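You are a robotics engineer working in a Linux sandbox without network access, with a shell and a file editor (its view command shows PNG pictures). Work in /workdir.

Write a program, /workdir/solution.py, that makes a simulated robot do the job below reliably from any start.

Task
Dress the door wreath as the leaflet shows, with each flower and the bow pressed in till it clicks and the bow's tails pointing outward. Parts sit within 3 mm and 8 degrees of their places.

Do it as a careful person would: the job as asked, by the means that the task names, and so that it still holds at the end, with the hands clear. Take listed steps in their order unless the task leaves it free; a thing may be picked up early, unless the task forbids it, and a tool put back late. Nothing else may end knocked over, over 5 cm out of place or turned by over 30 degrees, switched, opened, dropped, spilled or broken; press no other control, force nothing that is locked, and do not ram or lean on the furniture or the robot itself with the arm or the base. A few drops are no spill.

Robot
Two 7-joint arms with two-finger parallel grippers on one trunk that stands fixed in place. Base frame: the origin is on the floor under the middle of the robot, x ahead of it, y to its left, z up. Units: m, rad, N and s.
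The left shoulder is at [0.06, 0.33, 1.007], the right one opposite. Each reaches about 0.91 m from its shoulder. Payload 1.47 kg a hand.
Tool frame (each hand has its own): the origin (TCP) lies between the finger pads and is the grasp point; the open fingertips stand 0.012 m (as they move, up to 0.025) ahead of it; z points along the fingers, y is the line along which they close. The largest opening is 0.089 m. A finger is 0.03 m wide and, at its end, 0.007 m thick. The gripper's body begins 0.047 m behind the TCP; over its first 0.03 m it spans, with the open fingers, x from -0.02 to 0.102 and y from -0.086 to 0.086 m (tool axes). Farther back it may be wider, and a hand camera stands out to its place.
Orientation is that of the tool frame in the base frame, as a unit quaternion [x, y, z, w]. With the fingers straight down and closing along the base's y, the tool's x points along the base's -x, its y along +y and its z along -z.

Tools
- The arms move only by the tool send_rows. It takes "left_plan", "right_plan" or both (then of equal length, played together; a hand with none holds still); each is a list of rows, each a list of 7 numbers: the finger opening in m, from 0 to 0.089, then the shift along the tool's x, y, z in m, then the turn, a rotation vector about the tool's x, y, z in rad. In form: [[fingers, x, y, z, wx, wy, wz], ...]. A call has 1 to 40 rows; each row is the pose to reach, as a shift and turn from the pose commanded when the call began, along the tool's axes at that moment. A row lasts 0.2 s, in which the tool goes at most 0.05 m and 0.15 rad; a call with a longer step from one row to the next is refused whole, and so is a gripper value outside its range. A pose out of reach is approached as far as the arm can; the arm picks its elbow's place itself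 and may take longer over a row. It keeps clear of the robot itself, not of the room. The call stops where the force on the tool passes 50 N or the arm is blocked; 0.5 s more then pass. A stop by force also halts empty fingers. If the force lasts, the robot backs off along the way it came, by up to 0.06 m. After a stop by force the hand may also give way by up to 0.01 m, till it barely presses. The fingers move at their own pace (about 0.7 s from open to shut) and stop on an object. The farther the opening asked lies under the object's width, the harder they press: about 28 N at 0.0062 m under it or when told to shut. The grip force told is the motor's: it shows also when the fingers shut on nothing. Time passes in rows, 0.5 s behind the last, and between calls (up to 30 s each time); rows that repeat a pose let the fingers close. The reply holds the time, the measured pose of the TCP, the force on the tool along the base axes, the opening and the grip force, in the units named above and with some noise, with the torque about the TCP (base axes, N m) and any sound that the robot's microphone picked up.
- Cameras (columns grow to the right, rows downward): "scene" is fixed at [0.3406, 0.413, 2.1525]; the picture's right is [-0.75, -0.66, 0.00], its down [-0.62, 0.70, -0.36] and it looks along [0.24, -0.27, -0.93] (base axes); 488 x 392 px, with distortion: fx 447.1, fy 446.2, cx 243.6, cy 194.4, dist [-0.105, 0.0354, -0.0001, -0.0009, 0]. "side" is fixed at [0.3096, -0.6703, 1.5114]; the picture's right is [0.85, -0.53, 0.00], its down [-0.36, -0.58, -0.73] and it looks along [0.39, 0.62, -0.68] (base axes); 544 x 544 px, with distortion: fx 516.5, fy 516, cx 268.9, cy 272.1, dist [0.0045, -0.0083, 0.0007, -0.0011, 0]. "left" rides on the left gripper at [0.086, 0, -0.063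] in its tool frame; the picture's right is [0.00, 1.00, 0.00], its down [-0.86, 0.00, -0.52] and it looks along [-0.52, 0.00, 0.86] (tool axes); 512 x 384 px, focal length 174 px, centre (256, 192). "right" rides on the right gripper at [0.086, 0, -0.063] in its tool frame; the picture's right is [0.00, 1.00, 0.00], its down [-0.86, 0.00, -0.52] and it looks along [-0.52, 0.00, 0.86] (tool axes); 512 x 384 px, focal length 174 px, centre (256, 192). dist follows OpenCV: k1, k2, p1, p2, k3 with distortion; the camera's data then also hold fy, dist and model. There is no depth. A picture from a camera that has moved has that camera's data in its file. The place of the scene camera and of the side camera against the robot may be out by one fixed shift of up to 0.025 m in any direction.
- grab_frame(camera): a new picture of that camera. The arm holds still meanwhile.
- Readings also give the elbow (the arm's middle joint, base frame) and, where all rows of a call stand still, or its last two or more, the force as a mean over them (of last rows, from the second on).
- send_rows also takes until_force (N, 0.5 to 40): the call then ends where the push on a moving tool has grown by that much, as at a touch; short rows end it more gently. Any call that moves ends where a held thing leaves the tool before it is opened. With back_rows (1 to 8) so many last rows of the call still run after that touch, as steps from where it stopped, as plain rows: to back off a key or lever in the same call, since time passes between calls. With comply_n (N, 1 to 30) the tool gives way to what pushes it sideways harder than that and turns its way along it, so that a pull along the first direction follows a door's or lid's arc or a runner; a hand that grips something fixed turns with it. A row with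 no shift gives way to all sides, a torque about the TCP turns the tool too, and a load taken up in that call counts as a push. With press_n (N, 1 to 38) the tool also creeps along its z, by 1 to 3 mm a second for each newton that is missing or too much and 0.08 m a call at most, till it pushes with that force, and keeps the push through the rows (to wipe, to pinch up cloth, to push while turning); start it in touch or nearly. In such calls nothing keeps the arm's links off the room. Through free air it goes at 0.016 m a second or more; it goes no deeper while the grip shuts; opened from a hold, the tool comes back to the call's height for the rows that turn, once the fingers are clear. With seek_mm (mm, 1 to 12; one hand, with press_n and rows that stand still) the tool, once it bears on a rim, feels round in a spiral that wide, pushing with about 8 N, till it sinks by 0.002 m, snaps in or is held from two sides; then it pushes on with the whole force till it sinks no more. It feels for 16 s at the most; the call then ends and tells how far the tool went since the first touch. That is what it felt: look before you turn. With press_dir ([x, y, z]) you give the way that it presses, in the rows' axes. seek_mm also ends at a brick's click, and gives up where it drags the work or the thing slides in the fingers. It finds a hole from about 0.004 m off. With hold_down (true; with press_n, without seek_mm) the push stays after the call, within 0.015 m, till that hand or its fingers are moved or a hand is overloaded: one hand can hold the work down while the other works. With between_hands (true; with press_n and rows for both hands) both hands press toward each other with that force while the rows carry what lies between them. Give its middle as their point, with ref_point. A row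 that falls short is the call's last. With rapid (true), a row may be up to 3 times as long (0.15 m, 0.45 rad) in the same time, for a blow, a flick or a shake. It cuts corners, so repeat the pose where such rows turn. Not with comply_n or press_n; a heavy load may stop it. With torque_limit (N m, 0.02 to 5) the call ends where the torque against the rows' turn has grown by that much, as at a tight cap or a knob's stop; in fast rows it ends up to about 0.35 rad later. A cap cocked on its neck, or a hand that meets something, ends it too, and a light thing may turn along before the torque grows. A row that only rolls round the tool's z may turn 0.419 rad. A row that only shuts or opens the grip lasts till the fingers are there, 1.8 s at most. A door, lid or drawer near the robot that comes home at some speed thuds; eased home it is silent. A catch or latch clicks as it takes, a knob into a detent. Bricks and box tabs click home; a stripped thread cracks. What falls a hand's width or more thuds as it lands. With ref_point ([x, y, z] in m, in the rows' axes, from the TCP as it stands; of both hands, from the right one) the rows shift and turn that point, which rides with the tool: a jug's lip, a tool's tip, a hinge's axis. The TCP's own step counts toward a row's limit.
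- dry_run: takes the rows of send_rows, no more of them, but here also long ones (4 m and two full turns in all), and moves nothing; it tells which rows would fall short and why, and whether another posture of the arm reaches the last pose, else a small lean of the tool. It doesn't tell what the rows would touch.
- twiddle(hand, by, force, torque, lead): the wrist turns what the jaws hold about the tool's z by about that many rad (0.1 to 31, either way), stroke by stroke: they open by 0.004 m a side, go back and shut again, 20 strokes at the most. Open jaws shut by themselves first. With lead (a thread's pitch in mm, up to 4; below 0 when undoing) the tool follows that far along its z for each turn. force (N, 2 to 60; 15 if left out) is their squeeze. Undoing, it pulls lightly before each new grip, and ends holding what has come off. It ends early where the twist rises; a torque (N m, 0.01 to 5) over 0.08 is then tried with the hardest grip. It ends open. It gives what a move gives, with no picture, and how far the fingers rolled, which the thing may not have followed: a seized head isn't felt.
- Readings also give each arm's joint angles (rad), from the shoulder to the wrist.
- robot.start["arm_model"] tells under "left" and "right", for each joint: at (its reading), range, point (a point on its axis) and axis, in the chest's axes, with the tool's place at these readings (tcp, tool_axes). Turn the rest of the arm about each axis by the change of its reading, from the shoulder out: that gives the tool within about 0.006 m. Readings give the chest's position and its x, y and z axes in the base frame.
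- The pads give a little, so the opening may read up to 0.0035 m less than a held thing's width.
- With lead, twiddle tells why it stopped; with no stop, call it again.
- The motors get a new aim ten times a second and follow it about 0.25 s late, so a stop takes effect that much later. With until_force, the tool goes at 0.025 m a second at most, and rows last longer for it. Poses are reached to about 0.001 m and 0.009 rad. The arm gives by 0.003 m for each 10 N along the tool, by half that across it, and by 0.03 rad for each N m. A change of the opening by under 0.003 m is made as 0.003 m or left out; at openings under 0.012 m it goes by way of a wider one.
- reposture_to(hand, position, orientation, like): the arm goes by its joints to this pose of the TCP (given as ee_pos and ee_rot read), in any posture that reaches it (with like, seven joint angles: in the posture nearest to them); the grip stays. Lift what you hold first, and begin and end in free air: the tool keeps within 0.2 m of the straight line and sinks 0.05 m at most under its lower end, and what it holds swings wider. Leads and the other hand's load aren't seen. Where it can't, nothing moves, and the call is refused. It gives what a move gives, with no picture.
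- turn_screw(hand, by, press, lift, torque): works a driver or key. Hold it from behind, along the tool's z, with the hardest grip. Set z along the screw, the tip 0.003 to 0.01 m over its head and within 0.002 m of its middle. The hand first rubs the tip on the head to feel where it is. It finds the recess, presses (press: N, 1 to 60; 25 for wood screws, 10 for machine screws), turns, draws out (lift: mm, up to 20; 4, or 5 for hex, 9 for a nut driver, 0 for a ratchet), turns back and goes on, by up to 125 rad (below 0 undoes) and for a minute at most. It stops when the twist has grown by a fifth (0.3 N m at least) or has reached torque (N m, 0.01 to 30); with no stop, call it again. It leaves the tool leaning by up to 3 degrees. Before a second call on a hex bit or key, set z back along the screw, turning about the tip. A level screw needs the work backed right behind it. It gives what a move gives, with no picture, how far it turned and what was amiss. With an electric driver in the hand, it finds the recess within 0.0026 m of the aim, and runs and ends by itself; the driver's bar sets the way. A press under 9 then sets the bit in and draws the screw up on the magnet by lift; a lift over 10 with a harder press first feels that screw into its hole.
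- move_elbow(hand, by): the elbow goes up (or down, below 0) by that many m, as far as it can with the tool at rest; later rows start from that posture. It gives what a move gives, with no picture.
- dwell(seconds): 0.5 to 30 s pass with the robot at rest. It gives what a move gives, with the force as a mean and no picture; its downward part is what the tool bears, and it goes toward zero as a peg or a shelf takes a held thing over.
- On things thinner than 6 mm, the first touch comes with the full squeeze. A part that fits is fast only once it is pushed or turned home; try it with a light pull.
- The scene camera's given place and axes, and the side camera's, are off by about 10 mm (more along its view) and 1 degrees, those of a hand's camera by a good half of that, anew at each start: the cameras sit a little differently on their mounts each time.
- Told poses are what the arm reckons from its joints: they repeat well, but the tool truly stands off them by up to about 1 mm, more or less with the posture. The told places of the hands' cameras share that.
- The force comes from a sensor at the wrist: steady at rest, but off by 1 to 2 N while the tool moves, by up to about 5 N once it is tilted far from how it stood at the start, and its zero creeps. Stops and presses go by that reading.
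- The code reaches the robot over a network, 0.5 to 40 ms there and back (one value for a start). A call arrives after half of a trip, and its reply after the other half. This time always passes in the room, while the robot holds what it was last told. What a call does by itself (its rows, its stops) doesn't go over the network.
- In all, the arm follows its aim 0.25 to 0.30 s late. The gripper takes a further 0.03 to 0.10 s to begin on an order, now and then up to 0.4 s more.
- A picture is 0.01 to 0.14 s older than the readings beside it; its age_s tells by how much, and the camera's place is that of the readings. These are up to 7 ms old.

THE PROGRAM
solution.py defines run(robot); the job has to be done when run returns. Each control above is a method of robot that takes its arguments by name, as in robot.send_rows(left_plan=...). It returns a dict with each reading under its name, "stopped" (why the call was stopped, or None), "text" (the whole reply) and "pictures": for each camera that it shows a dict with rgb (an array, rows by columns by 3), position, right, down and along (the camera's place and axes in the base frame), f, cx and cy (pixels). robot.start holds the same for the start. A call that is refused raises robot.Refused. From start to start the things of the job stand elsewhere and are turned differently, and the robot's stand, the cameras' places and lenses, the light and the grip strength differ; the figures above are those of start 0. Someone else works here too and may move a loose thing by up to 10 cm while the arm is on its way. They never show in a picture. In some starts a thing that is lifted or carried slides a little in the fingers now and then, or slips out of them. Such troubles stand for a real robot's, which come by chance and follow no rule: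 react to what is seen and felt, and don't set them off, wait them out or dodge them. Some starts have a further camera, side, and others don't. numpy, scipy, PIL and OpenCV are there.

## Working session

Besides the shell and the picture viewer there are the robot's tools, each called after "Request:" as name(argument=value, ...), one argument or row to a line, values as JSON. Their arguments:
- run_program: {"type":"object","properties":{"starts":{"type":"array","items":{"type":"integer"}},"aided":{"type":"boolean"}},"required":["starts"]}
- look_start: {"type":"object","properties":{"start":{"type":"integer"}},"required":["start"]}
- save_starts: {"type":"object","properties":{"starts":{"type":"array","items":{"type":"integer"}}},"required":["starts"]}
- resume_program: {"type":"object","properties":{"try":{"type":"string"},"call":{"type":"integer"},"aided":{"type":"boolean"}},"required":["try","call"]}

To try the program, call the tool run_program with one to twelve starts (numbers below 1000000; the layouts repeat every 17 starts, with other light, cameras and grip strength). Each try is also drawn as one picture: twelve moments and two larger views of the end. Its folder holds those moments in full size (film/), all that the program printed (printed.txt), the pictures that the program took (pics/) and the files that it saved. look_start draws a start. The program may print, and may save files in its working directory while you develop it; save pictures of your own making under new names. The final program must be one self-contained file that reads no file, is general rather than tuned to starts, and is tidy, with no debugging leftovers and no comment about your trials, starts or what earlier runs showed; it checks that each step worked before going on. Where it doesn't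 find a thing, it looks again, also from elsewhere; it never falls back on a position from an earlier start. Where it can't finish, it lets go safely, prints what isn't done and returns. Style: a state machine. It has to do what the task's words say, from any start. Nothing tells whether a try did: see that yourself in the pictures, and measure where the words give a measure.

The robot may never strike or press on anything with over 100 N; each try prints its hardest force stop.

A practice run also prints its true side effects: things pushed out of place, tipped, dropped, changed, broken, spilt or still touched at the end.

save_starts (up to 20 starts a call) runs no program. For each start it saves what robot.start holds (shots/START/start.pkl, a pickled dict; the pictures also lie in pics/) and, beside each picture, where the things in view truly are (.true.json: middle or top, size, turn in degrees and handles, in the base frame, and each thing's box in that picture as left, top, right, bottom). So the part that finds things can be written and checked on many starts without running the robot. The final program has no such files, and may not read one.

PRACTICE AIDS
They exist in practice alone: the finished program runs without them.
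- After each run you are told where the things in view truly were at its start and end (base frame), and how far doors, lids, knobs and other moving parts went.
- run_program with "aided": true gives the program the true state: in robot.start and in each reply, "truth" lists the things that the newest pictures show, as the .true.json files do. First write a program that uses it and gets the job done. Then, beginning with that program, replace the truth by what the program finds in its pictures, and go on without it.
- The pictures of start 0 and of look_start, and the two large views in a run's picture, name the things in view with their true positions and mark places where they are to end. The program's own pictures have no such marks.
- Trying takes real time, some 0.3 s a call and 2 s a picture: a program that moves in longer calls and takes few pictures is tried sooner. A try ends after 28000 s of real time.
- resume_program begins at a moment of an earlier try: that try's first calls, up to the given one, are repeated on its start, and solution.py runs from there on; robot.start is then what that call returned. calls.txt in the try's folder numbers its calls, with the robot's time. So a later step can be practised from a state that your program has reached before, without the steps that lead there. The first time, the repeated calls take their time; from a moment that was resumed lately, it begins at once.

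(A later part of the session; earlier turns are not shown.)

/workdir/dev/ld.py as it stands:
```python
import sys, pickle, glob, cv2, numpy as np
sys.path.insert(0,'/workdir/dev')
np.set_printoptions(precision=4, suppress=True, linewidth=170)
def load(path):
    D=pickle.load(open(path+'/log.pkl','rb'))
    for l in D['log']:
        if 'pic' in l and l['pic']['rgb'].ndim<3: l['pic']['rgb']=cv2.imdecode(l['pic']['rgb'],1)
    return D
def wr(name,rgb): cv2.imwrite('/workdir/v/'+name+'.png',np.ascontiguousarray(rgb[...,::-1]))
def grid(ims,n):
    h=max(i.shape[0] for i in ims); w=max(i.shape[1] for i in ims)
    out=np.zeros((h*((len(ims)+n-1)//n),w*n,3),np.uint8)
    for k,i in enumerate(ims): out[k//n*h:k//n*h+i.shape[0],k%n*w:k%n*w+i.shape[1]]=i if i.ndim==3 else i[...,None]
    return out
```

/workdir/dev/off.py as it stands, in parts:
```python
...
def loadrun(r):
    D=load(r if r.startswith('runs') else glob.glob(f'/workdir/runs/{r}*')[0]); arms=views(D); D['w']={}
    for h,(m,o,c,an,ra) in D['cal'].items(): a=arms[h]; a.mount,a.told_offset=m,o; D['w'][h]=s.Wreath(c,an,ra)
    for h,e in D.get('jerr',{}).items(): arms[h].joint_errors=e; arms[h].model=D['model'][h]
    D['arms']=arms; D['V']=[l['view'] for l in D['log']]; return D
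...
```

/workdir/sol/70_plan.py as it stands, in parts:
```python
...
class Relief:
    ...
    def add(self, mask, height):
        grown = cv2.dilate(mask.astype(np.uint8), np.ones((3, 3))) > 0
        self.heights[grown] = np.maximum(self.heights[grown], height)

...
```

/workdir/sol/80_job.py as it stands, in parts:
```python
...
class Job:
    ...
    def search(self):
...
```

Request:
run_program(
  starts=[34,35,36,37,38,39],
  aided=true,
)

```text
start 34: the program ran to its end; ended at 2437 s after 1862 calls; force stops 0; side effects: dw daisy on the floor; picture: runs/026_start34/film.png
truly, at the start (base frame, m): leaf collar middle [0.744, 0.395, 0.745], turned -174.0 degrees; leaf collar middle [0.805, 0.279, 0.745], turned 67.0 degrees; leaf collar middle [0.745, -0.165, 0.745], turned -26.0 degrees; leaf collar middle [0.745, -0.265, 0.745], turned 4.0 degrees; blue ribbon bow middle [0.857, -0.39, 0.759], turned -55.0 degrees; purple paper rose middle [0.495, -0.254, 0.752], turned -128.0 degrees; red paper gerbera middle [0.653, 0.537, 0.758], turned 166.0 degrees; white paper daisy middle [0.636, 0.35, 0.762], turned -90.0 degrees; pink paper rose middle [0.636, -0.322, 0.766], turned -90.0 degrees; yellow paper gerbera middle [0.688, -0.474, 0.758], turned -115.0 degrees; white paper daisy middle [0.512, 0.248, 0.758], turned 43.0 degrees; white paper daisy middle [0.636, -0.178, 0.762], turned -90.0 degrees; yellow paper gerbera middle [0.86, 0.48, 0.758], turned 69.0 degrees; pink paper rose middle [0.591, 0.24, 0.766], turned 72.0 degrees; white paper daisy middle [0.517, -0.145, 0.758], turned 72.0 degrees; red paper gerbera middle [0.556, -0.376, 0.758], turned -77.0 degrees
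truly, at the end (base frame, m): leaf collar middle [0.615, 0.152, 0.766], turned 157.0 degrees; leaf collar middle [0.773, 0.128, 0.766], turned 53.0 degrees; leaf collar middle [0.61, -0.045, 0.766], turned -97.0 degrees; leaf collar middle [0.768, -0.031, 0.766], turned 17.0 degrees; blue ribbon bow middle [0.549, 0.055, 0.767], turned -91.0 degrees; purple paper rose middle [0.573, -0.001, 0.77], turned 99.0 degrees; red paper gerbera middle [0.615, 0.152, 0.77], turned 171.0 degrees; white paper daisy middle [0.798, 0.076, 0.766], turned -148.0 degrees; pink paper rose middle [0.72, -0.062, 0.77], turned -72.0 degrees; yellow paper gerbera middle [0.768, -0.031, 0.77], turned -51.0 degrees; white paper daisy middle [0.662, -0.068, 0.766], turned 4.0 degrees; white paper daisy middle [0.796, 0.019, 0.766], turned -74.0 degrees; yellow paper gerbera middle [0.773, 0.128, 0.77], turned 38.0 degrees; pink paper rose middle [0.726, 0.162, 0.77], turned 113.0 degrees; white paper daisy middle [0.349, 0.14, 0.013], turned 149.0 degrees; red paper gerbera middle [0.609, -0.046, 0.77], turned 73.0 degrees
 0.2  0.3 -0.8] dF [ 0.1 -0.1  0.3] 
   grip True w0.015 asked 0.0145 gap 0.0172 f 5.9
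  [2402] check r
   fit #368 q0.88 at [0.549 0.055 0.769] tilt 0 | err [-0.5  0.2  0.6] true tilt 0 yawerr 0.1
  [2412] press r
    [2421] heard: snap
   feel 17 True [-1  0  0] left [ 0.6  1.  19.7] dF [0.7 0.6 1.2] 
  [2422] check r
   fit #370 q0.89 at [0.548 0.055 0.768] tilt 0 | err [-0.7 -0.   1.1] true tilt 0 yawerr 0.3
  [2429] review r
  [2433] finish r
The wreath is dressed.
.                                                                                                                                                                                                                                                                                                                                                                                                                                                                                                                                                                                                                                                                                                                                                                                                                                                                                                                                                                                                                                                                                                                                                                                                                                                                                                                                                                                                                                                                                                                                                                                                                                                                                                                                                                                                                                                                                                                                                                                                                                                                                
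real 2840 pictures 373

start 35: the program ran to its end; ended at 2653 s after 2051 calls; force stops 0; side effects: dw rose on the floor; dw daisy on the floor; picture: runs/026_start35/film.png
truly, at the start (base frame, m): leaf collar middle [0.745, 0.468, 0.745], turned -179.0 degrees; leaf collar middle [0.778, 0.373, 0.745], turned -3.0 degrees; leaf collar middle [0.745, -0.065, 0.745], turned -26.0 degrees; leaf collar middle [0.729, -0.169, 0.745], turned -3.0 degrees; blue ribbon bow middle [0.62, -0.383, 0.759], turned 25.0 degrees; purple paper rose middle [0.54, -0.341, 0.752], turned 38.0 degrees; red paper gerbera middle [0.669, 0.639, 0.758], turned 76.0 degrees; white paper daisy middle [0.835, 0.474, 0.758], turned -58.0 degrees; pink paper rose middle [0.857, -0.099, 0.752], turned -63.0 degrees; yellow paper gerbera middle [0.544, -0.211, 0.762], turned -91.0 degrees; white paper daisy middle [0.631, 0.326, 0.753], turned 104.0 degrees; white paper daisy middle [0.621, -0.068, 0.762], turned -91.0 degrees; yellow paper gerbera middle [0.636, 0.522, 0.762], turned -90.0 degrees; pink paper rose middle [0.576, 0.326, 0.752], turned 5.0 degrees; white paper daisy middle [0.545, -0.067, 0.762], turned -91.0 degrees; red paper gerbera middle [0.621, -0.14, 0.762], turned -91.0 degrees
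truly, at the end (base frame, m): leaf collar middle [0.614, 0.25, 0.766], turned 145.0 degrees; leaf collar middle [0.771, 0.23, 0.766], turned 29.0 degrees; leaf collar middle [0.77, 0.07, 0.766], turned -33.0 degrees; leaf collar middle [0.611, 0.052, 0.766], turned -36.0 degrees; blue ribbon bow middle [0.549, 0.151, 0.767], turned -91.0 degrees; purple paper rose middle [0.404, -0.257, 0.012], turned 147.0 degrees; red paper gerbera middle [0.613, 0.25, 0.77], turned 41.0 degrees; white paper daisy middle [0.797, 0.178, 0.766], turned -136.0 degrees; pink paper rose middle [0.722, 0.038, 0.77], turned -91.0 degrees; yellow paper gerbera middle [0.77, 0.07, 0.77], turned -100.0 degrees; white paper daisy middle [0.388, 0.15, 0.013], turned 67.0 degrees; white paper daisy middle [0.665, 0.031, 0.766], turned 142.0 degrees; yellow paper gerbera middle [0.771, 0.229, 0.77], turned -147.0 degrees; pink paper rose middle [0.724, 0.262, 0.77], turned 164.0 degrees; white paper daisy middle [0.797, 0.121, 0.766], turned -60.0 degrees; red paper gerbera middle [0.612, 0.052, 0.77], turned -134.0 degrees
 -0.2  0. ] 
   feel 3.1 False [-92  -2   2] left [0.2 0.1 0.3] dF [ 0.6 -0.2  0. ] 
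  [2621] check l
   fit #418 q0.89 at [0.548 0.152 0.769] tilt 0 | err [ 0.2 -0.5  1.4] true tilt 0 yawerr -0.4
  [2629] press l
    [2638] heard: snap
   feel 17 True [0 0 0] left [ 0.8 -0.8 19.3] dF [-0.4  0.   1. ] 
  [2639] check l
   fit #420 q0.89 at [0.549 0.152 0.768] tilt 0 | err [-0.4  0.5  1.3] true tilt 0 yawerr -0.5
  [2646] review l
  [2650] finish l
The wreath is dressed.
.                                                                                                                                                                                                                                                                                                                                                                                                                                                                                                                                                                                                                                                                                                                                                                                                                                                                                                                                                                                                                                                                                                                                                                                                                                                                                                                                                                                                                                                                                                                                                                                                                                                                                                                                                                                                                                                                                                                                                                                                                                                                                
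real 3076 pictures 423

start 36: the program ran to its end; ended at 2915 s after 2403 calls; force stops 0; side effects: tc basket tipped; dw daisy on the floor; tc basket was pushed out of place; picture: runs/026_start36/film.png
truly, at the start (base frame, m): leaf collar middle [0.784, 0.291, 0.745], turned -16.0 degrees; leaf collar middle [0.829, 0.166, 0.745], turned -166.0 degrees; leaf collar middle [0.738, -0.265, 0.745], turned -21.0 degrees; leaf collar middle [0.736, -0.373, 0.745], turned 7.0 degrees; blue ribbon bow middle [0.82, -0.552, 0.759], turned 68.0 degrees; purple paper rose middle [0.616, -0.563, 0.752], turned 143.0 degrees; red paper gerbera middle [0.507, 0.286, 0.758], turned -104.0 degrees; white paper daisy middle [0.636, 0.25, 0.762], turned -90.0 degrees; pink paper rose middle [0.864, -0.267, 0.752], turned 20.0 degrees; yellow paper gerbera middle [0.56, -0.422, 0.762], turned -90.0 degrees; white paper daisy middle [0.658, 0.14, 0.762], turned -31.0 degrees; white paper daisy middle [0.518, -0.234, 0.758], turned 94.0 degrees; yellow paper gerbera middle [0.661, 0.367, 0.758], turned 14.0 degrees; pink paper rose middle [0.641, 0.435, 0.752], turned -5.0 degrees; white paper daisy middle [0.548, -0.53, 0.758], turned -26.0 degrees; red paper gerbera middle [0.636, -0.35, 0.762], turned -90.0 degrees
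truly, at the end (base frame, m): leaf collar middle [0.772, 0.028, 0.766], turned -40.0 degrees; leaf collar middle [0.615, 0.051, 0.766], turned -112.0 degrees; leaf collar middle [0.768, -0.131, 0.766], turned -15.0 degrees; leaf collar middle [0.61, -0.146, 0.766], turned -80.0 degrees; blue ribbon bow middle [0.548, -0.045, 0.767], turned -91.0 degrees; purple paper rose middle [0.576, 0.01, 0.77], turned -146.0 degrees; red paper gerbera middle [0.615, 0.052, 0.77], turned -138.0 degrees; white paper daisy middle [0.662, -0.167, 0.766], turned -65.0 degrees; pink paper rose middle [0.72, -0.162, 0.77], turned 60.0 degrees; yellow paper gerbera middle [0.768, -0.131, 0.77], turned -60.0 degrees; white paper daisy middle [0.661, 0.129, 0.753], turned -61.0 degrees; white paper daisy middle [0.55, -0.125, 0.013], turned 13.0 degrees; yellow paper gerbera middle [0.773, 0.028, 0.77], turned -27.0 degrees; pink paper rose middle [0.726, 0.062, 0.77], turned -34.0 degrees; white paper daisy middle [0.796, -0.081, 0.766], turned 39.0 degrees; red paper gerbera middle [0.609, -0.146, 0.77], turned -35.0 degrees
-0.3] dF [ 0.2  0.  -0.1] 
   feel 3.1 False [88 37 -2] left [0.1 0.4 0.6] dF [ 1.7 -0.2  1.3] 
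  [2888] check r
   fit #519 q0.88 at [ 0.548 -0.045  0.77 ] tilt 0 | err [-0.  -0.1  2.2] true tilt 0 yawerr 0.3
  [2894] press r
    [2904] heard: snap
   feel 17 True [-1  0  0] left [ 0.6 -0.2 18.9] dF [-0.1 -0.2  0.6] 
  [2905] check r
   fit #521 q0.87 at [ 0.548 -0.045  0.769] tilt 0 | err [ 0.2 -0.3  1.8] true tilt 0 yawerr 0.3
  [2912] finish r
The wreath is dressed.
.                                                                                                                                                                                                                                                                                                                                                                                                                                                                                                                                                                                                                                                                                                                                                                                                                                                                                                                                                                                                                                                                                                                                                                                                                                                                                                                                                                                                                                                                                                                                                                                                                                                                                                                                                                                                                                                                                                                                                                                                                                                                                
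real 3482 pictures 523

start 37: the program ran to its end; ended at 2619 s after 2041 calls; force stops 0; side effects: dw daisy on the floor; picture: runs/026_start37/film.png
truly, at the start (base frame, m): leaf collar middle [0.754, 0.376, 0.745], turned -174.0 degrees; leaf collar middle [0.761, 0.262, 0.745], turned 67.0 degrees; leaf collar middle [0.761, -0.181, 0.745], turned 116.0 degrees; leaf collar middle [0.852, -0.369, 0.745], turned 165.0 degrees; blue ribbon bow middle [0.604, -0.447, 0.759], turned -44.0 degrees; purple paper rose middle [0.53, -0.413, 0.752], turned -11.0 degrees; red paper gerbera middle [0.56, 0.422, 0.762], turned -90.0 degrees; white paper daisy middle [0.751, 0.525, 0.758], turned 95.0 degrees; pink paper rose middle [0.835, -0.286, 0.752], turned -138.0 degrees; yellow paper gerbera middle [0.566, -0.293, 0.762], turned -89.0 degrees; white paper daisy middle [0.507, 0.273, 0.758], turned 2.0 degrees; white paper daisy middle [0.815, -0.479, 0.758], turned 79.0 degrees; yellow paper gerbera middle [0.636, 0.422, 0.762], turned -90.0 degrees; pink paper rose middle [0.602, 0.522, 0.752], turned -3.0 degrees; white paper daisy middle [0.529, -0.194, 0.762], turned -108.0 degrees; red paper gerbera middle [0.642, -0.22, 0.762], turned -89.0 degrees
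truly, at the end (base frame, m): leaf collar middle [0.613, 0.15, 0.766], turned -160.0 degrees; leaf collar middle [0.771, 0.13, 0.766], turned 44.0 degrees; leaf collar middle [0.77, -0.029, 0.766], turned 19.0 degrees; leaf collar middle [0.612, -0.048, 0.767], turned -171.0 degrees; blue ribbon bow middle [0.562, -0.079, 0.761], turned -12.0 degrees; purple paper rose middle [0.574, -0.005, 0.77], turned 88.0 degrees; red paper gerbera middle [0.613, 0.149, 0.77], turned -116.0 degrees; white paper daisy middle [0.797, 0.078, 0.766], turned 67.0 degrees; pink paper rose middle [0.723, -0.063, 0.77], turned -156.0 degrees; yellow paper gerbera middle [0.77, -0.03, 0.77], turned 162.0 degrees; white paper daisy middle [0.077, 0.494, 0.021], turned 132.0 degrees; white paper daisy middle [0.665, -0.069, 0.766], turned -68.0 degrees; yellow paper gerbera middle [0.771, 0.129, 0.77], turned -103.0 degrees; pink paper rose middle [0.724, 0.162, 0.77], turned 103.0 degrees; white paper daisy middle [0.797, 0.02, 0.766], turned -102.0 degrees; red paper gerbera middle [0.612, -0.048, 0.77], turned -75.0 degrees
   fit #412 q0.79 at [ 0.562 -0.079  0.761] tilt 45 | err [-0.1  0.3 -0.3] true tilt 46 yawerr -20.1
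  [2576] pick r
bow, pick: there is no room to take it
  [2576] recover r
[2580] == bow 6
  [2600] inspect r
   fit #421 q0.80 at [ 0.562 -0.079  0.761] tilt 45 | err [-0.1  0.2 -0.3] true tilt 46 yawerr -20.2
  [2608] pick r
bow, pick: there is no room to take it
  [2608] recover r
[2612] == bow 6
GIVEN UP bow 6
  [2612] review r
  [2615] finish r
The wreath is dressed.
.                                                                                                                                                                                                                                                                                                                                                                                                                                                                                                                                                                                                                                                                                                                                                                                                                                                                                                                                                                                                                                                                                                                                                                                                                                                                                                                                                                                                                                                                                                                                                                                                                                                                                                                                                                                                                                                                                                                                                                                                                                                                                
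real 2968 pictures 425

start 38: the program ran to its end; ended at 3070 s after 2404 calls; force stops 0; side effects: none; picture: runs/026_start38/film.png
truly, at the start (base frame, m): leaf collar middle [0.866, 0.327, 0.745], turned -91.0 degrees; leaf collar middle [0.829, 0.203, 0.745], turned 164.0 degrees; leaf collar middle [0.745, -0.265, 0.745], turned -26.0 degrees; leaf collar middle [0.73, -0.371, 0.745], turned -2.0 degrees; blue ribbon bow middle [0.857, -0.492, 0.759], turned -119.0 degrees; purple paper rose middle [0.881, -0.326, 0.752], turned 79.0 degrees; red paper gerbera middle [0.673, 0.309, 0.762], turned 2.0 degrees; white paper daisy middle [0.5, 0.157, 0.758], turned -40.0 degrees; pink paper rose middle [0.701, -0.534, 0.752], turned -96.0 degrees; yellow paper gerbera middle [0.549, -0.469, 0.758], turned -144.0 degrees; white paper daisy middle [0.528, 0.417, 0.758], turned -5.0 degrees; white paper daisy middle [0.636, -0.278, 0.762], turned -90.0 degrees; yellow paper gerbera middle [0.613, 0.414, 0.758], turned 45.0 degrees; pink paper rose middle [0.709, 0.193, 0.752], turned 73.0 degrees; white paper daisy middle [0.509, -0.378, 0.758], turned 168.0 degrees; red paper gerbera middle [0.515, -0.252, 0.758], turned 43.0 degrees
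truly, at the end (base frame, m): leaf collar middle [0.612, 0.048, 0.766], turned -6.0 degrees; leaf collar middle [0.77, 0.03, 0.766], turned 146.0 degrees; leaf collar middle [0.77, -0.129, 0.766], turned -113.0 degrees; leaf collar middle [0.74, -0.227, 0.745], turned -50.0 degrees; blue ribbon bow middle [0.548, -0.05, 0.767], turned -88.0 degrees; purple paper rose middle [0.574, -0.106, 0.77], turned -11.0 degrees; red paper gerbera middle [0.612, 0.049, 0.77], turned 14.0 degrees; white paper daisy middle [0.797, -0.021, 0.766], turned -137.0 degrees; pink paper rose middle [0.723, -0.162, 0.77], turned 169.0 degrees; yellow paper gerbera middle [0.77, -0.13, 0.77], turned 165.0 degrees; white paper daisy middle [0.666, -0.169, 0.766], turned -31.0 degrees; white paper daisy middle [0.666, -0.058, 0.77], turned 60.0 degrees; yellow paper gerbera middle [0.77, 0.03, 0.77], turned -104.0 degrees; pink paper rose middle [0.723, 0.062, 0.77], turned -165.0 degrees; white paper daisy middle [0.797, -0.079, 0.766], turned -144.0 degrees; red paper gerbera middle [0.612, -0.149, 0.77], turned 43.0 degrees
0.4  0.7] dF [-0.5 -0.1 -0.1] 
   grip True w0.015 asked 0.0145 gap 0.0172 f 7.9
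  [3038] check r
   fit #476 q0.87 at [ 0.548 -0.051  0.769] tilt 0 | err [-0.2 -0.5  1.3] true tilt 0 yawerr 0.2
  [3047] press r
    [3056] heard: snap
   feel 17 True [1 0 0] left [ 0.5 -0.1 19.7] dF [-0.1 -0.2  0.6] 
  [3057] check r
   fit #478 q0.87 at [ 0.548 -0.051  0.768] tilt 0 | err [-0.1 -0.6  1.2] true tilt 0 yawerr 0.1
  [3063] review r
  [3067] finish r
The wreath is dressed.
.                                                                                                                                                                                                                                                                                                                                                                                                                                                                                                                                                                                                                                                                                                                                                                                                                                                                                                                                                                                                                                                                                                                                                                                                                                                                                                                                                                                                                                                                                                                                                                                                                                                                                                                                                                                                                                                                                                                                                                                                                                                                                
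real 3553 pictures 481

start 39: the program ran to its end; ended at 2463 s after 1945 calls; force stops 0; side effects: dw daisy on the floor; picture: runs/026_start39/film.png
truly, at the start (base frame, m): leaf collar middle [0.843, 0.272, 0.745], turned 160.0 degrees; leaf collar middle [0.875, 0.158, 0.745], turned -170.0 degrees; leaf collar middle [0.739, -0.286, 0.745], turned -7.0 degrees; leaf collar middle [0.731, -0.403, 0.745], turned -171.0 degrees; blue ribbon bow middle [0.848, -0.34, 0.763], turned -94.0 degrees; purple paper rose middle [0.536, -0.493, 0.752], turned -21.0 degrees; red paper gerbera middle [0.56, 0.322, 0.762], turned -90.0 degrees; white paper daisy middle [0.573, 0.42, 0.758], turned -159.0 degrees; pink paper rose middle [0.636, -0.422, 0.766], turned -90.0 degrees; yellow paper gerbera middle [0.515, -0.408, 0.758], turned 178.0 degrees; white paper daisy middle [0.513, 0.184, 0.758], turned 170.0 degrees; white paper daisy middle [0.636, -0.278, 0.762], turned -90.0 degrees; yellow paper gerbera middle [0.683, 0.238, 0.758], turned 126.0 degrees; pink paper rose middle [0.786, 0.425, 0.752], turned 8.0 degrees; white paper daisy middle [0.511, -0.268, 0.758], turned 56.0 degrees; red paper gerbera middle [0.7, -0.502, 0.758], turned 40.0 degrees
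truly, at the end (base frame, m): leaf collar middle [0.77, 0.031, 0.766], turned 136.0 degrees; leaf collar middle [0.611, 0.049, 0.766], turned -79.0 degrees; leaf collar middle [0.77, -0.129, 0.766], turned -31.0 degrees; leaf collar middle [0.613, -0.148, 0.766], turned -149.0 degrees; blue ribbon bow middle [0.548, -0.05, 0.767], turned -89.0 degrees; purple paper rose middle [0.574, -0.106, 0.77], turned -111.0 degrees; red paper gerbera middle [0.611, 0.049, 0.77], turned -121.0 degrees; white paper daisy middle [0.666, -0.168, 0.766], turned 154.0 degrees; pink paper rose middle [0.723, -0.161, 0.77], turned -98.0 degrees; yellow paper gerbera middle [0.77, -0.128, 0.77], turned 179.0 degrees; white paper daisy middle [0.796, -0.02, 0.766], turned 102.0 degrees; white paper daisy middle [0.389, -0.173, 0.018], turned -166.0 degrees; yellow paper gerbera middle [0.769, 0.031, 0.77], turned -100.0 degrees; pink paper rose middle [0.722, 0.063, 0.77], turned 77.0 degrees; white paper daisy middle [0.797, -0.077, 0.766], turned 93.0 degrees; red paper gerbera middle [0.613, -0.148, 0.77], turned 75.0 degrees
2  0.3 -0.6] dF [-0.3 -0.1 -0.5] 
   grip True w0.015 asked 0.0145 gap 0.0173 f 6.0
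  [2429] check r
   fit #393 q0.89 at [ 0.547 -0.051  0.77 ] tilt 0 | err [-1.2 -0.9  2.1] true tilt 0 yawerr 0.5
  [2438] press r
    [2448] heard: snap
   feel 17 True [1 0 0] left [ 1.   1.  19.1] dF [0.1 0.3 0.1] 
  [2449] check r
   fit #395 q0.90 at [ 0.547 -0.051  0.768] tilt 0 | err [-0.8 -0.7  1.3] true tilt 0 yawerr 0.6
  [2456] review r
  [2460] finish r
The wreath is dressed.
.                                                                                                                                                                                                                                                                                                                                                                                                                                                                                                                                                                                                                                                                                                                                                                                                                                                                                                                                                                                                                                                                                                                                                                                                                                                                                                                                                                                                                                                                                                                                                                                                                                                                                                                                                                                                                                                                                                                                                                                                                                                                                
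real 2833 pictures 398
```

```bash
cd /workdir && cat > dev/drops.py <<'E'
import sys,re,glob
# one line per part, compact: drop place, later fits' tilts, troubles
for p in sys.argv[1:]:
  for f in sorted(glob.glob(f'/workdir/runs/{p}*/printed.txt')):
    print('#',f.split('/')[-2]); out=''; last=None; t0=0; name=None
    def flush():
        if out and ('{' in out or 'STAGE' in out or 'CRACK' in out or '-a' in sys.argv): print(out[:420])
    for l in open(f):
        l=l.rstrip(); x=l.strip()
        if not x or x=='.': continue
        if '==' in l:
            n=l.split('== ')[1]
            if n!=name: flush(); out=l.replace('== ','')+': '; name=n; dropped=False
            else: out+='SEARCH '
        elif 'DROP' in x: out+='D'+x.split('at ')[1].replace('0.','.').replace('  ',' ')+' '; dropped=True
        elif name is None: continue
        elif x.startswith('fit') and dropped and state=='inspect':
            m=re.search(r'q(\S+) at (\[.*?\]) tilt (\d+)',x); tt=re.search(r'true tilt (\d+)',x); xyz=[float(v) for v in m[2][1:-1].split()]
            out+=f"f{m[1][1:]}({xyz[0]:.2f},{xyz[1]:.2f},{xyz[2]*1000-700:.0f})t{m[3]}"+(f"/{tt[1]}" if tt and abs(int(tt[1])-int(m[3]))>7 else '' if tt else '?')+' '
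        elif 'crack' in x: out+='CRACK '
        elif re.match(r'\[\d+\] \w+ [lr]$',x):
            state=x.split()[1]
            if state=='stage': out+='STAGE '
        elif not l.startswith(' ') and not l.startswith(('real','The w')): out+='{'+(l.split(', ',1)[-1])[:36]+'} '
    flush()
E
python dev/drops.py 026
```

```text
# 026_start34
[1312] purple rose 7: D[ .55 -.09 .9 ] f.52(0.57,-0.13,61)t179 STAGE f.82(0.66,0.04,66)t86 {insert: it has slid in the fingers o} 
[1670] daisy 9: {inspect: the close pictures do not s} SEARCH D[ .55 -.1  .89] f.83(0.62,-0.12,57)t178 STAGE f.44(0.67,0.04,71)t176/90 {inspect: the close pictures do not s} SEARCH f.89(0.51,0.25,59)t0 
[1962] daisy 3: STAGE D[.56 .1 .9 ] f.06(0.57,0.13,33)t53? {inspect: the close pictures do not s} SEARCH f.00(0.79,0.15,69)t178? {inspect: the close pictures do not s} SEARCH f.00(0.76,0.15,51)t102? {inspect: the close pictures do not s} SEARCH {GIVEN UP daisy 3} 
[2232] bow 6: D[ .56 -.1  .9 ] f.58(0.59,-0.11,58)t69 {insert: it has slid in the fingers o} 
# 026_start35
[797] yellow gerbera 1: D[.56 .22 .9 ] f.90(0.52,0.27,57)t179 STAGE f.89(0.65,0.15,62)t46 
[1060] pink rose 2: {measure: it is not clear how it sits} STAGE D[.56 .22 .9 ] f.78(0.56,0.19,75)t101 STAGE f.86(0.66,0.15,60)t62 
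[1303] purple rose 5: D[.56 .22 .9 ] f.66(0.56,0.17,77)t135? STAGE f.82(0.66,0.15,65)t86? STAGE f.87(0.66,0.16,60)t64? 
[1666] purple rose 7: D[ .54 -.27 .88] f.00(0.53,-0.27,31)t81? {inspect: the close pictures do not s} SEARCH {GIVEN UP purple rose 7} 
[2007] daisy 9: D[ .56 -.1  .9 ] f.87(0.58,-0.15,81)t180 STAGE f.81(0.65,0.14,62)t51 
[2178] daisy 0: D[.56 .2 .9 ] f.00(0.57,0.21,48)t60? {inspect: the close pictures do not s} SEARCH f.87(0.83,0.47,59)t12/0 
[2313] daisy 3: {inspect: the close pictures do not s} SEARCH {inspect: the close pictures do not s} SEARCH {GIVEN UP daisy 3} 
# 026_start36
[627] red gerbera 8: D[ .56 -.11 .9 ] f.87(0.53,-0.10,55)t45 {insert: it has slid in the fingers a} 
[1061] pink rose 2: D[.57 .26 .93] f.56(0.59,0.27,83)t177 STAGE f.72(0.66,-0.03,65)t84 
[1241] purple rose 5: D[.57 .12 .9 ] f.89(0.62,0.12,53)t61? {pick: there is no room to take it} SEARCH f.89(0.62,0.12,52)t60? {pick: there is no room to take it} SEARCH f.86(0.61,-0.56,52)t62 
[1498] purple rose 7: {pick: there is no room to take it} SEARCH {pick: there is no room to take it} SEARCH {pick: there is no room to take it} SEARCH {pick: there is no room to take it} SEARCH {pick: there is no room to take it} SEARCH {pick: there is no room to take it} SEARCH {pick: there is no room to take it} SEARCH {GIVEN UP purple rose 7} 
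[1766] daisy 12: D[ .56 -.11 .9 ] f.51(0.57,-0.10,52)t0? {pick: there is no room to take it} SEARCH f.84(0.55,-0.53,60)t0 
[1892] daisy 9: D[.56 .1 .9 ] f.85(0.58,0.12,67)t119 STAGE f.78(0.66,-0.04,63)t51 
[2082] daisy 0: {pick: there is no room to take it} SEARCH {pick: there is no room to take it} SEARCH {pick: there is no room to take it} SEARCH {inspect: the close pictures do not s} {inspect: the close pictures do not s} {inspect: the close pictures do not s} {inspect: the close pictures do not s} {inspect: the close pictures do not s} {inspect: the close pictures do not s} {inspect: the close pictures do not s} {i
[2347] daisy 3: {pick: there is no room to take it} SEARCH {inspect: the close pictures do not s} {inspect: the close pictures do not s} {inspect: the close pictures do not s} {inspect: the close pictures do not s} {inspect: the close pictures do not s} {inspect: the close pictures do not s} {inspect: the close pictures do not s} {inspect: the close pictures do not s} {inspect: the close pictures do not s} {inspect: 
[2581] bow 6: D[ .51 -.07 .87] f.50(0.49,-0.09,63)t92 STAGE {stage: the right arm fell short} STAGE {stage: the right arm fell short} STAGE {stage: the right arm fell short} STAGE {stage: the right arm fell short} STAGE {stage: the right arm fell short} STAGE {stage: the right arm fell short} STAGE {stage: the right arm fell short} STAGE f.69(0.63,-0.05,66)t44 {pick: the fingers met something on t} f.69(0.63,-0.05,66
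# 026_start37
[537] yellow gerbera 11: D[ .56 -.1  .9 ] f.79(0.52,-0.05,57)t178 STAGE f.88(0.65,0.04,63)t46 
[1118] purple rose 5: D[.73 .28 .89] f.88(0.71,0.23,51)t63? {insert: it has slid in the fingers o} 
[1254] pink rose 10: STAGE D[.56 .11 .9 ] f.81(0.57,0.10,98)t46 
[1525] daisy 12: D[ .49 -.2  .95] f.62(0.52,-0.18,52)t48 STAGE f.79(0.66,0.04,62)t56 
[1709] daisy 9: {pick: it is no longer where it was s} D[ .56 -.1  .9 ] f.76(0.56,-0.06,61)t90 STAGE f.71(0.65,0.04,63)t53 
[1903] daisy 0: D[.56 .11 .9 ] f.81(0.54,0.19,58)t179 STAGE f.76(0.66,0.06,71)t94 STAGE f.78(0.66,0.06,62)t51 
[2103] daisy 3: D[.56 .11 .9 ] f.08(0.56,0.12,24)t51? {inspect: the close pictures do not s} SEARCH {GIVEN UP daisy 3} 
[2312] bow 6: D[ .56 -.11 .91] f.81(0.56,-0.08,61)t45 {pick: there is no room to take it} SEARCH f.80(0.56,-0.08,61)t45 {pick: there is no room to take it} SEARCH f.82(0.56,-0.08,61)t45 {pick: there is no room to take it} SEARCH f.80(0.56,-0.08,61)t45 {pick: there is no room to take it} SEARCH f.81(0.56,-0.08,61)t46 {pick: there is no room to take it} SEARCH f.81(0.56,-0.08,61)t46 {pick: there is no room to take it} 
# 026_start38
[420] collar 8: D[ .63 -.22 .9 ] f.00(0.63,-0.21,37)t55? {inspect: the close pictures do not s} f.80(0.75,-0.23,49)t0/180 {pick: the fingers did not get hold o} f.79(0.75,-0.23,49)t0? {pick: the fingers did not get hold o} f.80(0.75,-0.23,49)t0? {pick: the fingers did not get hold o} f.80(0.75,-0.23,49)t0? {pick: the fingers did not get hold o} f.80(0.75,-0.23,49)t0/180 {pick: the fingers did not get hold o} f.80(0.7
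[1039] yellow gerbera 1: D[.71 .05 .86] f.86(0.71,0.08,65)t44 {insert: the left arm fell short} 
[1191] red gerbera 4: D[.56 .11 .9 ] f.86(0.58,0.12,66)t150 STAGE f.91(0.66,-0.04,63)t46 
[1364] pink rose 2: D[.66 .2 .95] f.55(0.73,0.25,60)t178 STAGE f.86(0.66,-0.03,60)t60 
[1680] pink rose 10: D[ .58 -.15 .88] f.50(0.51,-0.14,58)t174 STAGE f.81(0.66,-0.06,65)t88 {insert: it has slid in the fingers o} 
[1919] purple rose 7: D[ .65 -.18 .89] f.52(0.65,-0.21,61)t178 STAGE f.88(0.66,-0.06,59)t61 
[2090] daisy 12: D[ .74 -.11 .86] f.86(0.68,-0.07,66)t179 STAGE f.30(0.67,-0.06,73)t171/90 {inspect: the close pictures do not s} SEARCH f.87(0.51,-0.38,58)t0 
[2268] daisy 9: {pick: it is no longer where it was s} {inspect: the close pictures do not s} SEARCH D[.56 .1 .9 ] f.82(0.50,0.12,53)t50 
[2528] daisy 3: {inspect: the close pictures do not s} SEARCH {inspect: the close pictures do not s} SEARCH {inspect: the close pictures do not s} SEARCH {inspect: the close pictures do not s} {inspect: the close pictures do not s} {inspect: the close pictures do not s} {inspect: the close pictures do not s} {inspect: the close pictures do not s} {inspect: the close pictures do not s} {inspect: the close pictures do 
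[2875] bow 6: D[ .52 -.11 .85] f.90(0.52,-0.11,52)t33 {insert: it has slid in the fingers o} 
# 026_start39
[332] collar 11: D[ .68 -.22 .89] f.84(0.72,-0.24,46)t0 {pick: the fingers did not get hold o} f.84(0.72,-0.24,46)t0 
[1217] pink rose 10: D[ .58 -.21 .89] f.54(0.60,-0.22,61)t175 STAGE f.84(0.66,-0.06,67)t83 
[1399] purple rose 7: D[ .57 -.12 .9 ] f.76(0.56,-0.08,70)t99 STAGE f.87(0.66,-0.06,62)t62 
[1652] daisy 9: D[ .56 -.11 .9 ] f.02(0.57,-0.12,15)t55? {inspect: the close pictures do not s} SEARCH f.00(0.69,-0.35,36)t40? {inspect: the close pictures do not s} SEARCH f.89(0.57,0.42,59)t0 
[1817] daisy 0: D[.55 .1 .89] f.85(0.55,0.12,54)t51 {pick: the fingers met something on t} f.82(0.55,0.12,54)t52 
[1967] daisy 3: {inspect: the close pictures do not s} {inspect: the close pictures do not s} {inspect: the close pictures do not s} {inspect: the close pictures do not s} {inspect: the close pictures do not s} {inspect: the close pictures do not s} {inspect: the close pictures do not s} {inspect: the close pictures do not s} {inspect: the close pictures do not s} {inspect: the close pictures do not s} {inspect: the 
[2254] bow 6: D[ .61 -.16 .9 ] f.00(0.61,-0.16,33)t88? {inspect: the close pictures do not s} f.54(0.72,-0.23,59)t69 {insert: it has slid in the fingers o} 
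```

```bash
cd /workdir && sed -n '/== bow 6/,$p' runs/026_start36/printed.txt | cut -c1-170 | head -70; grep -n "thud" runs/026_start36/printed.txt | wc -l; ls runs/026_start36 runs/026_start36/film
```

```text
[2581] == bow 6
  [2581] inspect l
   fit #478 q0.89 at [ 0.819 -0.551  0.761] tilt 0 | err [-0.8  0.7  1.6] true tilt 0 yawerr 0.1
  [2592] pick r
   feel 2.0 False [-22  20   0] left [ 0.5 -1.  -0.1] dF [ 0.3  0.5 -0.1] 
   grip True w0.0595 asked 0.0559 gap 0.0592 f 8.1
  [2607] measure r
   held #482 q[0.87, 0.86, 0.86] foot moved [-0.2  0.5  0.4] turned [ 1. -0.  0.] at [ 0.559 -0.112  0.871] tilt 22 | err [-0.2 -1.   1.7] true tilt 22 yawerr 1.2
   reposture left True [0.45 0.4  0.98] [ 0 20  0] [-1.   1.1  1.4  2.3 -1.3  0.1 -0. ]
  [2627] insert r
    [2628] heard: thud
bow, insert: DROP at [ 0.51 -0.07  0.87]
  [2630] recover r
  [2631] inspect r
   fit #485 q0.50 at [ 0.487 -0.086  0.763] tilt 92 | err [-0.4 -0.2  0.7] true tilt 93 yawerr -99.8
  [2639] pick r
   feel 2.0 False [116   0   0] left [ 0.1 -0.3 -0.4] dF [ 0.1 -0.2 -0.6] 
   grip True w0.0595 asked 0.0590 gap 0.0616 f 4.5
  [2656] stage r
bow, stage: the right arm fell short
  [2668] recover r
  [2670] stage r
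bow, stage: the right arm fell short
  [2678] recover r
  [2680] stage r
bow, stage: the right arm fell short
  [2688] recover r
  [2689] stage r
bow, stage: the right arm fell short
  [2696] recover r
  [2698] stage r
bow, stage: the right arm fell short
  [2705] recover r
  [2707] stage r
bow, stage: the right arm fell short
  [2714] recover r
  [2716] stage r
bow, stage: the right arm fell short
  [2722] recover r
  [2724] stage r
   feel 2.0 True [20 50  0] left [ 0.3 -0.2 25.2] dF [ 0.6  0.6 -3.7] 
  [2732] inspect r
   fit #489 q0.69 at [ 0.63  -0.048  0.766] tilt 44 | err [-0.7 -0.1  2.1] true tilt 47 yawerr 0.5
  [2740] pick r
   feel 2.0 True [ 40 -10  -5] left [-0.6  0.3 10.6] dF [ 0.1 -0.3  0.1] 
bow, pick: the fingers met something on the way down
  [2751] recover r
  [2753] inspect r
   fit #493 q0.69 at [ 0.63  -0.048  0.766] tilt 43 | err [-0.6  0.2  2.3] true tilt 47 yawerr 0.9
  [2761] pick r
   feel 2.0 True [51 10  5] left [ 1.3  0.3 13.6] dF [0.2 0.1 0. ] 
bow, pick: the fingers met something on the way down
  [2771] recover r
  [2772] inspect r
   fit #497 q0.68 at [ 0.63  -0.048  0.766] tilt 44 | err [-0.6 -0.   1.8] true tilt 47 yawerr 0.5
  [2781] pick r
   feel 2.0 True [50 35  5] left [-0.4  0.   6.2] dF [-0.3  0.5  1.3] 
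bow, pick: the fingers met something on the way down
  [2791] recover r
  [2792] inspect r
   fit #501 q0.68 at [ 0.63  -0.048  0.766] tilt 44 | err [-0.7 -0.1  2.2] true tilt 47 yawerr -0.1
  [2801] pick r
bow, pick: there is no room to take it
  [2801] recover r
[2804] == bow 6
  [2824] inspect r
   fit #510 q0.67 at [ 0.63  -0.048  0.766] tilt 44 | err [-0.6 -0.   1.6] true tilt 47 yawerr 0.1
  [2832] pick r
   feel 2.0 True [ 50 -10   0] left [-0.6  0.5  2. ] dF [-0.2 -0.2  0.2] 
   grip True w0.015 asked 0.0145 gap 0.0168 f 5.1
7
runs/026_start36:
calls.txt
film
film.png
log.pkl
pics
printed.txt
solution.py

runs/026_start36/film:
00_0s.png
01_84s.png
02_149s.png
03_298s.png
04_458s.png
05_783s.png
06_962s.png
07_1317s.png
08_1625s.png
09_2222s.png
10_2595s.png
11_2915s.png
```

View /workdir/runs/026_start36/film.png

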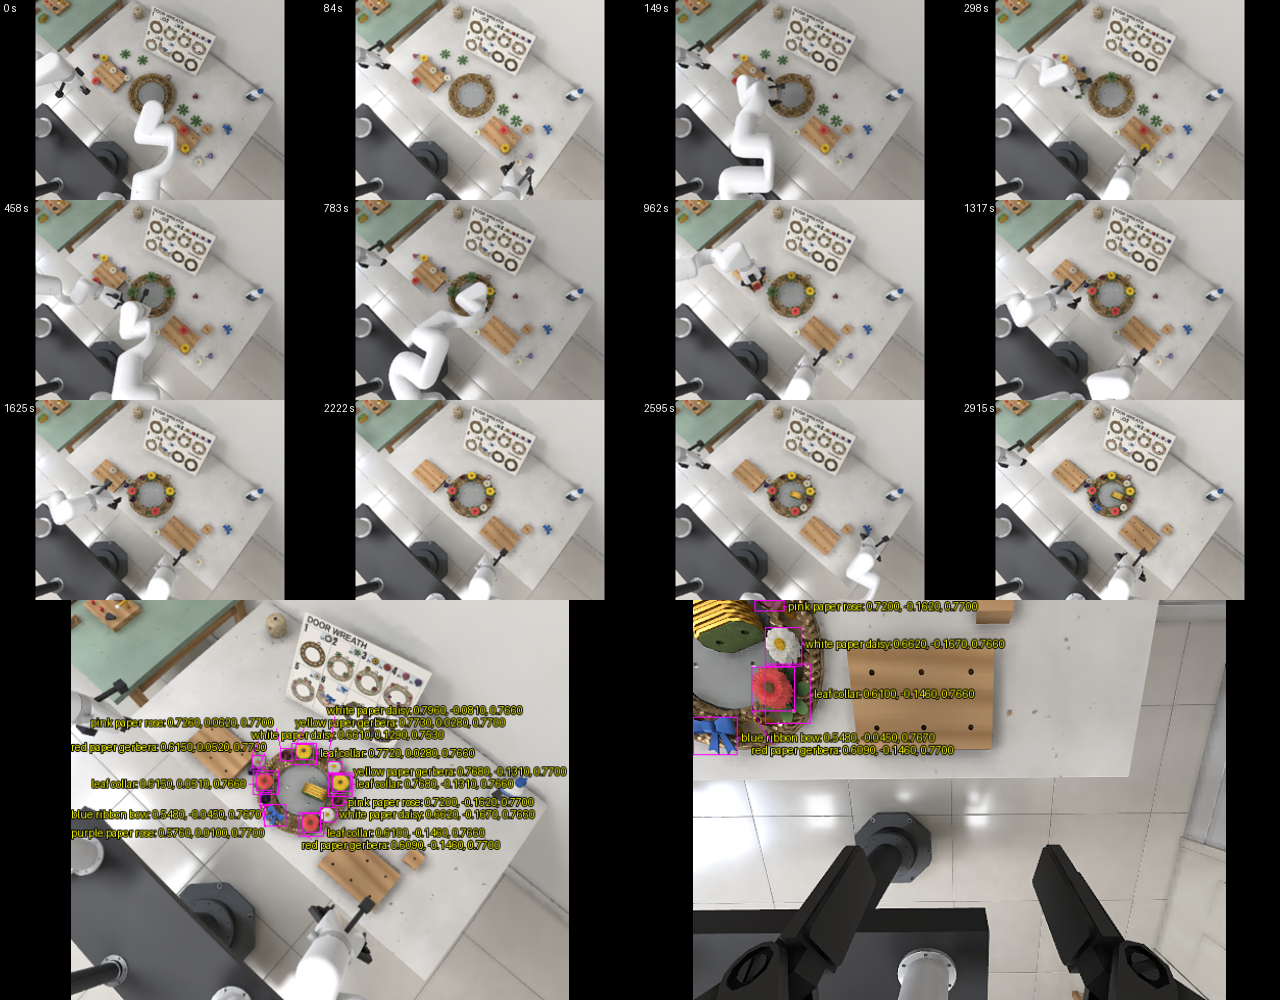

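```bash
cd /workdir && sed -n '/== daisy 3/,/== bow 6/p' runs/026_start36/printed.txt | grep -v "recover\|inspect [lr]" | cut -c1-150 | tail -42; python - <<'E'
import json,glob,collections
c=collections.Counter()
for n in range(17):
    names=set()
    for f in glob.glob(f'/workdir/shots/{n}/pics/*.true.json'):
        d=json.load(open(f)); d=d if isinstance(d,list) else d.get('things',d)
        for t in d: names.add(t['name'])
    c.update(names)
print(c)
E
```

```text
   fit #416 q0.33 at [ 0.694 -0.109  0.766] tilt 0
daisy, inspect: the close pictures do not show it
   fit #419 q0.31 at [ 0.679 -0.059  0.774] tilt 0
daisy, inspect: the close pictures do not show it
   fit #422 q0.32 at [ 0.686 -0.054  0.767] tilt 0
daisy, inspect: the close pictures do not show it
   fit #425 q0.32 at [ 0.677 -0.057  0.766] tilt 0
daisy, inspect: the close pictures do not show it
   fit #428 q0.33 at [ 0.688 -0.054  0.768] tilt 0
daisy, inspect: the close pictures do not show it
   fit #431 q0.32 at [ 0.676 -0.058  0.768] tilt 0
daisy, inspect: the close pictures do not show it
   fit #434 q0.33 at [ 0.689 -0.054  0.769] tilt 0
daisy, inspect: the close pictures do not show it
   fit #437 q0.32 at [ 0.677 -0.057  0.767] tilt 0
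daisy, inspect: the close pictures do not show it
   fit #440 q0.33 at [ 0.689 -0.054  0.768] tilt 0
daisy, inspect: the close pictures do not show it
   fit #443 q0.26 at [ 0.676 -0.063  0.773] tilt 30
daisy, inspect: the close pictures do not show it
[2478] == daisy 3
   fit #446 q0.25 at [ 0.676 -0.066  0.778] tilt 29
daisy, inspect: the close pictures do not show it
   fit #449 q0.33 at [ 0.689 -0.055  0.772] tilt 0
daisy, inspect: the close pictures do not show it
   fit #452 q0.32 at [ 0.677 -0.056  0.766] tilt 0
daisy, inspect: the close pictures do not show it
   fit #455 q0.33 at [ 0.687 -0.054  0.767] tilt 0
daisy, inspect: the close pictures do not show it
   fit #458 q0.32 at [ 0.677 -0.059  0.77 ] tilt 0
daisy, inspect: the close pictures do not show it
   fit #461 q0.33 at [ 0.686 -0.054  0.768] tilt 0
daisy, inspect: the close pictures do not show it
   fit #464 q0.26 at [ 0.677 -0.062  0.772] tilt 30
daisy, inspect: the close pictures do not show it
[2546] == daisy 3
   fit #475 q0.85 at [0.66  0.13  0.753] tilt 53 | err [-0.6  0.7  0. ] true tilt 53
  [2577] pick l
daisy, pick: there is no room to take it
[2581] == daisy 3
GIVEN UP daisy 3
[2581] == bow 6
Counter({'pink paper rose': 17, 'red paper gerbera': 17, 'yellow paper gerbera': 17, 'leaf collar': 17, 'white paper daisy': 17, 'blue ribbon bow': 17, 'purple paper rose': 17})
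```

```bash
cd /workdir && sed -n '/== daisy 0/,/== bow 6/p' runs/026_start36/printed.txt | grep -v "recover\|inspect [lr]\|close pictures" | cut -c1-110 | head -44; cat > dev/v32.py <<'E'
from off import *
D=loadrun('026_start36')
L=D['log']; ims=[]
for n,l in enumerate(L):
    if 2150<l['time']<2420: print(n,round(l['time']),l['side'][0],l['tag'],l['tool'][:3,3].round(2),end=' | ')
E
python dev/v32.py
```

```text
[2082] == daisy 0
   fit #338 q0.86 at [0.66  0.13  0.753] tilt 53 | err [-0.7  0.8  0.4] true tilt 53
  [2094] pick l
daisy, pick: there is no room to take it
[2097] == daisy 0
   fit #347 q0.85 at [0.66  0.13  0.754] tilt 54 | err [-0.8  0.9  0.7] true tilt 53
  [2126] pick l
daisy, pick: there is no room to take it
[2129] == daisy 0
   fit #358 q0.79 at [0.66  0.13  0.753] tilt 53 | err [-0.8  0.6  0.4] true tilt 53
  [2162] pick l
daisy, pick: there is no room to take it
[2165] == daisy 0
   fit #361 q0.42 at [0.594 1.006 0.78 ] tilt 140
   fit #364 q0.37 at [0.569 1.008 0.769] tilt 133
   fit #367 q0.41 at [0.568 1.009 0.771] tilt 135
   fit #370 q0.36 at [0.568 1.008 0.771] tilt 133
   fit #373 q0.34 at [0.569 1.008 0.769] tilt 127
   fit #376 q0.41 at [0.568 1.008 0.772] tilt 138
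   fit #379 q0.42 at [0.57  1.008 0.768] tilt 141
   fit #382 q0.36 at [0.568 1.007 0.774] tilt 132
   fit #385 q0.30 at [0.57  1.008 0.762] tilt 117
   fit #388 q0.42 at [0.569 1.007 0.772] tilt 141
   fit #391 q0.35 at [0.569 1.008 0.768] tilt 130
   fit #394 q0.45 at [0.568 1.007 0.774] tilt 146
   fit #397 q0.46 at [0.568 1.009 0.772] tilt 151
  [2290] pick l
   feel 2.0 False [26 40  5] left [ 0.1 -0.7  0.7] dF [ 0.2 -0.1 -0.1] 
   grip True w0.0433 asked 0.0428 gap 0.0464 f 16.3
  [2304] stage l
   STOP [2317] stopped in row 3 (left hand): the held thing left the tool; the commanded pose is now the measu
daisy, stage: stopped in row 3 (left hand): the held thing left the tool; the commanded pose is now the measur
   fit #401 q0.31 at [ 0.679 -0.056  0.767] tilt 0
   fit #404 q0.33 at [ 0.688 -0.055  0.77 ] tilt 0
GIVEN UP daisy 0
[2347] == daisy 3
   fit #413 q0.86 at [0.66  0.13  0.753] tilt 54 | err [-0.7  0.8  0.3] true tilt 53
  [2374] pick l
daisy, pick: there is no room to take it
[2377] == daisy 3
   fit #416 q0.33 at [ 0.694 -0.109  0.766] tilt 0
   fit #419 q0.31 at [ 0.679 -0.059  0.774] tilt 0
   fit #422 q0.32 at [ 0.686 -0.054  0.767] tilt 0
   fit #425 q0.32 at [ 0.677 -0.057  0.766] tilt 0
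356 2152 l search [0.68 0.2  0.96] | 357 2154 l search [0.52 0.08 0.96] | 358 2158 l inspect [0.54 0.16 0.85] | 359 2160 l inspect [0.63 0.2  0.85] | 360 2162 l inspect [0.58 0.07 0.85] | 361 2174 l inspect [0.53 0.87 0.85] | 362 2176 l inspect [0.51 0.98 0.85] | 363 2178 l inspect [0.62 0.89 0.85] | 364 2183 l inspect [0.49 0.88 0.85] | 365 2185 l inspect [0.46 0.98 0.85] | 366 2188 l inspect [0.57 0.9  0.85] | 367 2192 l inspect [0.48 0.88 0.85] | 368 2195 l inspect [0.46 0.98 0.85] | 369 2197 l inspect [0.57 0.9  0.85] | 370 2202 l inspect [0.48 0.88 0.85] | 371 2204 l inspect [0.45 0.98 0.85] | 372 2206 l inspect [0.57 0.9  0.85] | 373 2211 l inspect [0.49 0.88 0.85] | 374 2213 l inspect [0.46 0.98 0.85] | 375 2215 l inspect [0.57 0.9  0.85] | 376 2220 l inspect [0.48 0.88 0.85] | 377 2222 l inspect [0.45 0.98 0.85] | 378 2225 l inspect [0.57 0.9  0.85] | 379 2230 l inspect [0.49 0.88 0.85] | 380 2232 l inspect [0.46 0.98 0.85] | 381 2234 l inspect [0.57 0.9  0.85] | 382 2239 l inspect [0.48 0.88 0.85] | 383 2241 l inspect [0.45 0.98 0.85] | 384 2243 l inspect [0.57 0.9  0.85] | 385 2248 l inspect [0.48 0.88 0.85] | 386 2250 l inspect [0.45 0.98 0.85] | 387 2252 l inspect [0.57 0.9  0.85] | 388 2258 l inspect [0.48 0.88 0.85] | 389 2260 l inspect [0.45 0.98 0.85] | 390 2262 l inspect [0.57 0.9  0.85] | 391 2267 l inspect [0.49 0.88 0.85] | 392 2269 l inspect [0.46 0.98 0.85] | 393 2271 l inspect [0.57 0.9  0.85] | 394 2276 l inspect [0.48 0.88 0.85] | 395 2278 l inspect [0.45 0.98 0.85] | 396 2280 l inspect [0.57 0.9  0.85] | 397 2285 l inspect [0.48 0.88 0.85] | 398 2287 l inspect [0.45 0.98 0.85] | 399 2290 l inspect [0.57 0.9  0.85] | 400 2296 l pick [0.56 1.   0.81] | 401 2331 r inspect [ 0.57 -0.08  0.85] | 402 2333 r inspect [ 0.6  -0.01  0.85] | 403 2335 r inspect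 [ 0.66 -0.14  0.85] | 404 2340 r inspect [ 0.58 -0.09  0.85] | 405 2342 r inspect [ 0.62 -0.    0.85] | 406 2345 r inspect [ 0.68 -0.13  0.85] | 407 2351 r search [ 0.5  -0.52  1.  ] | 408 2353 r search [ 0.5  -0.28  1.  ] | 409 2355 r search [ 0.5  -0.04  1.  ] | 410 2361 l search [0.5  0.52 1.  ] | 411 2363 l search [0.5  0.28 1.  ] | 412 2366 l search [0.5  0.04 1.  ] | 413 2370 l inspect [0.54 0.16 0.85] | 414 2372 l inspect [0.63 0.2  0.85] | 415 2374 l inspect [0.58 0.07 0.85] | 416 2384 r inspect [ 0.57 -0.16  0.85] | 417 2386 r inspect [ 0.62 -0.07  0.85] | 418 2389 r inspect [ 0.66 -0.21  0.85] | 419 2394 r inspect [ 0.56 -0.09  0.85] | 420 2396 r inspect [ 0.59 -0.    0.85] | 421 2399 r inspect [ 0.65 -0.13  0.85] | 422 2404 r inspect [ 0.58 -0.09  0.85] | 423 2406 r inspect [ 0.62 -0.    0.85] | 424 2408 r inspect [ 0.68 -0.13  0.85] | 425 2414 r inspect [ 0.55 -0.1   0.85] | 426 2416 r inspect [ 0.59 -0.01  0.85] | 427 2418 r inspect [ 0.65 -0.14  0.85] | 
```

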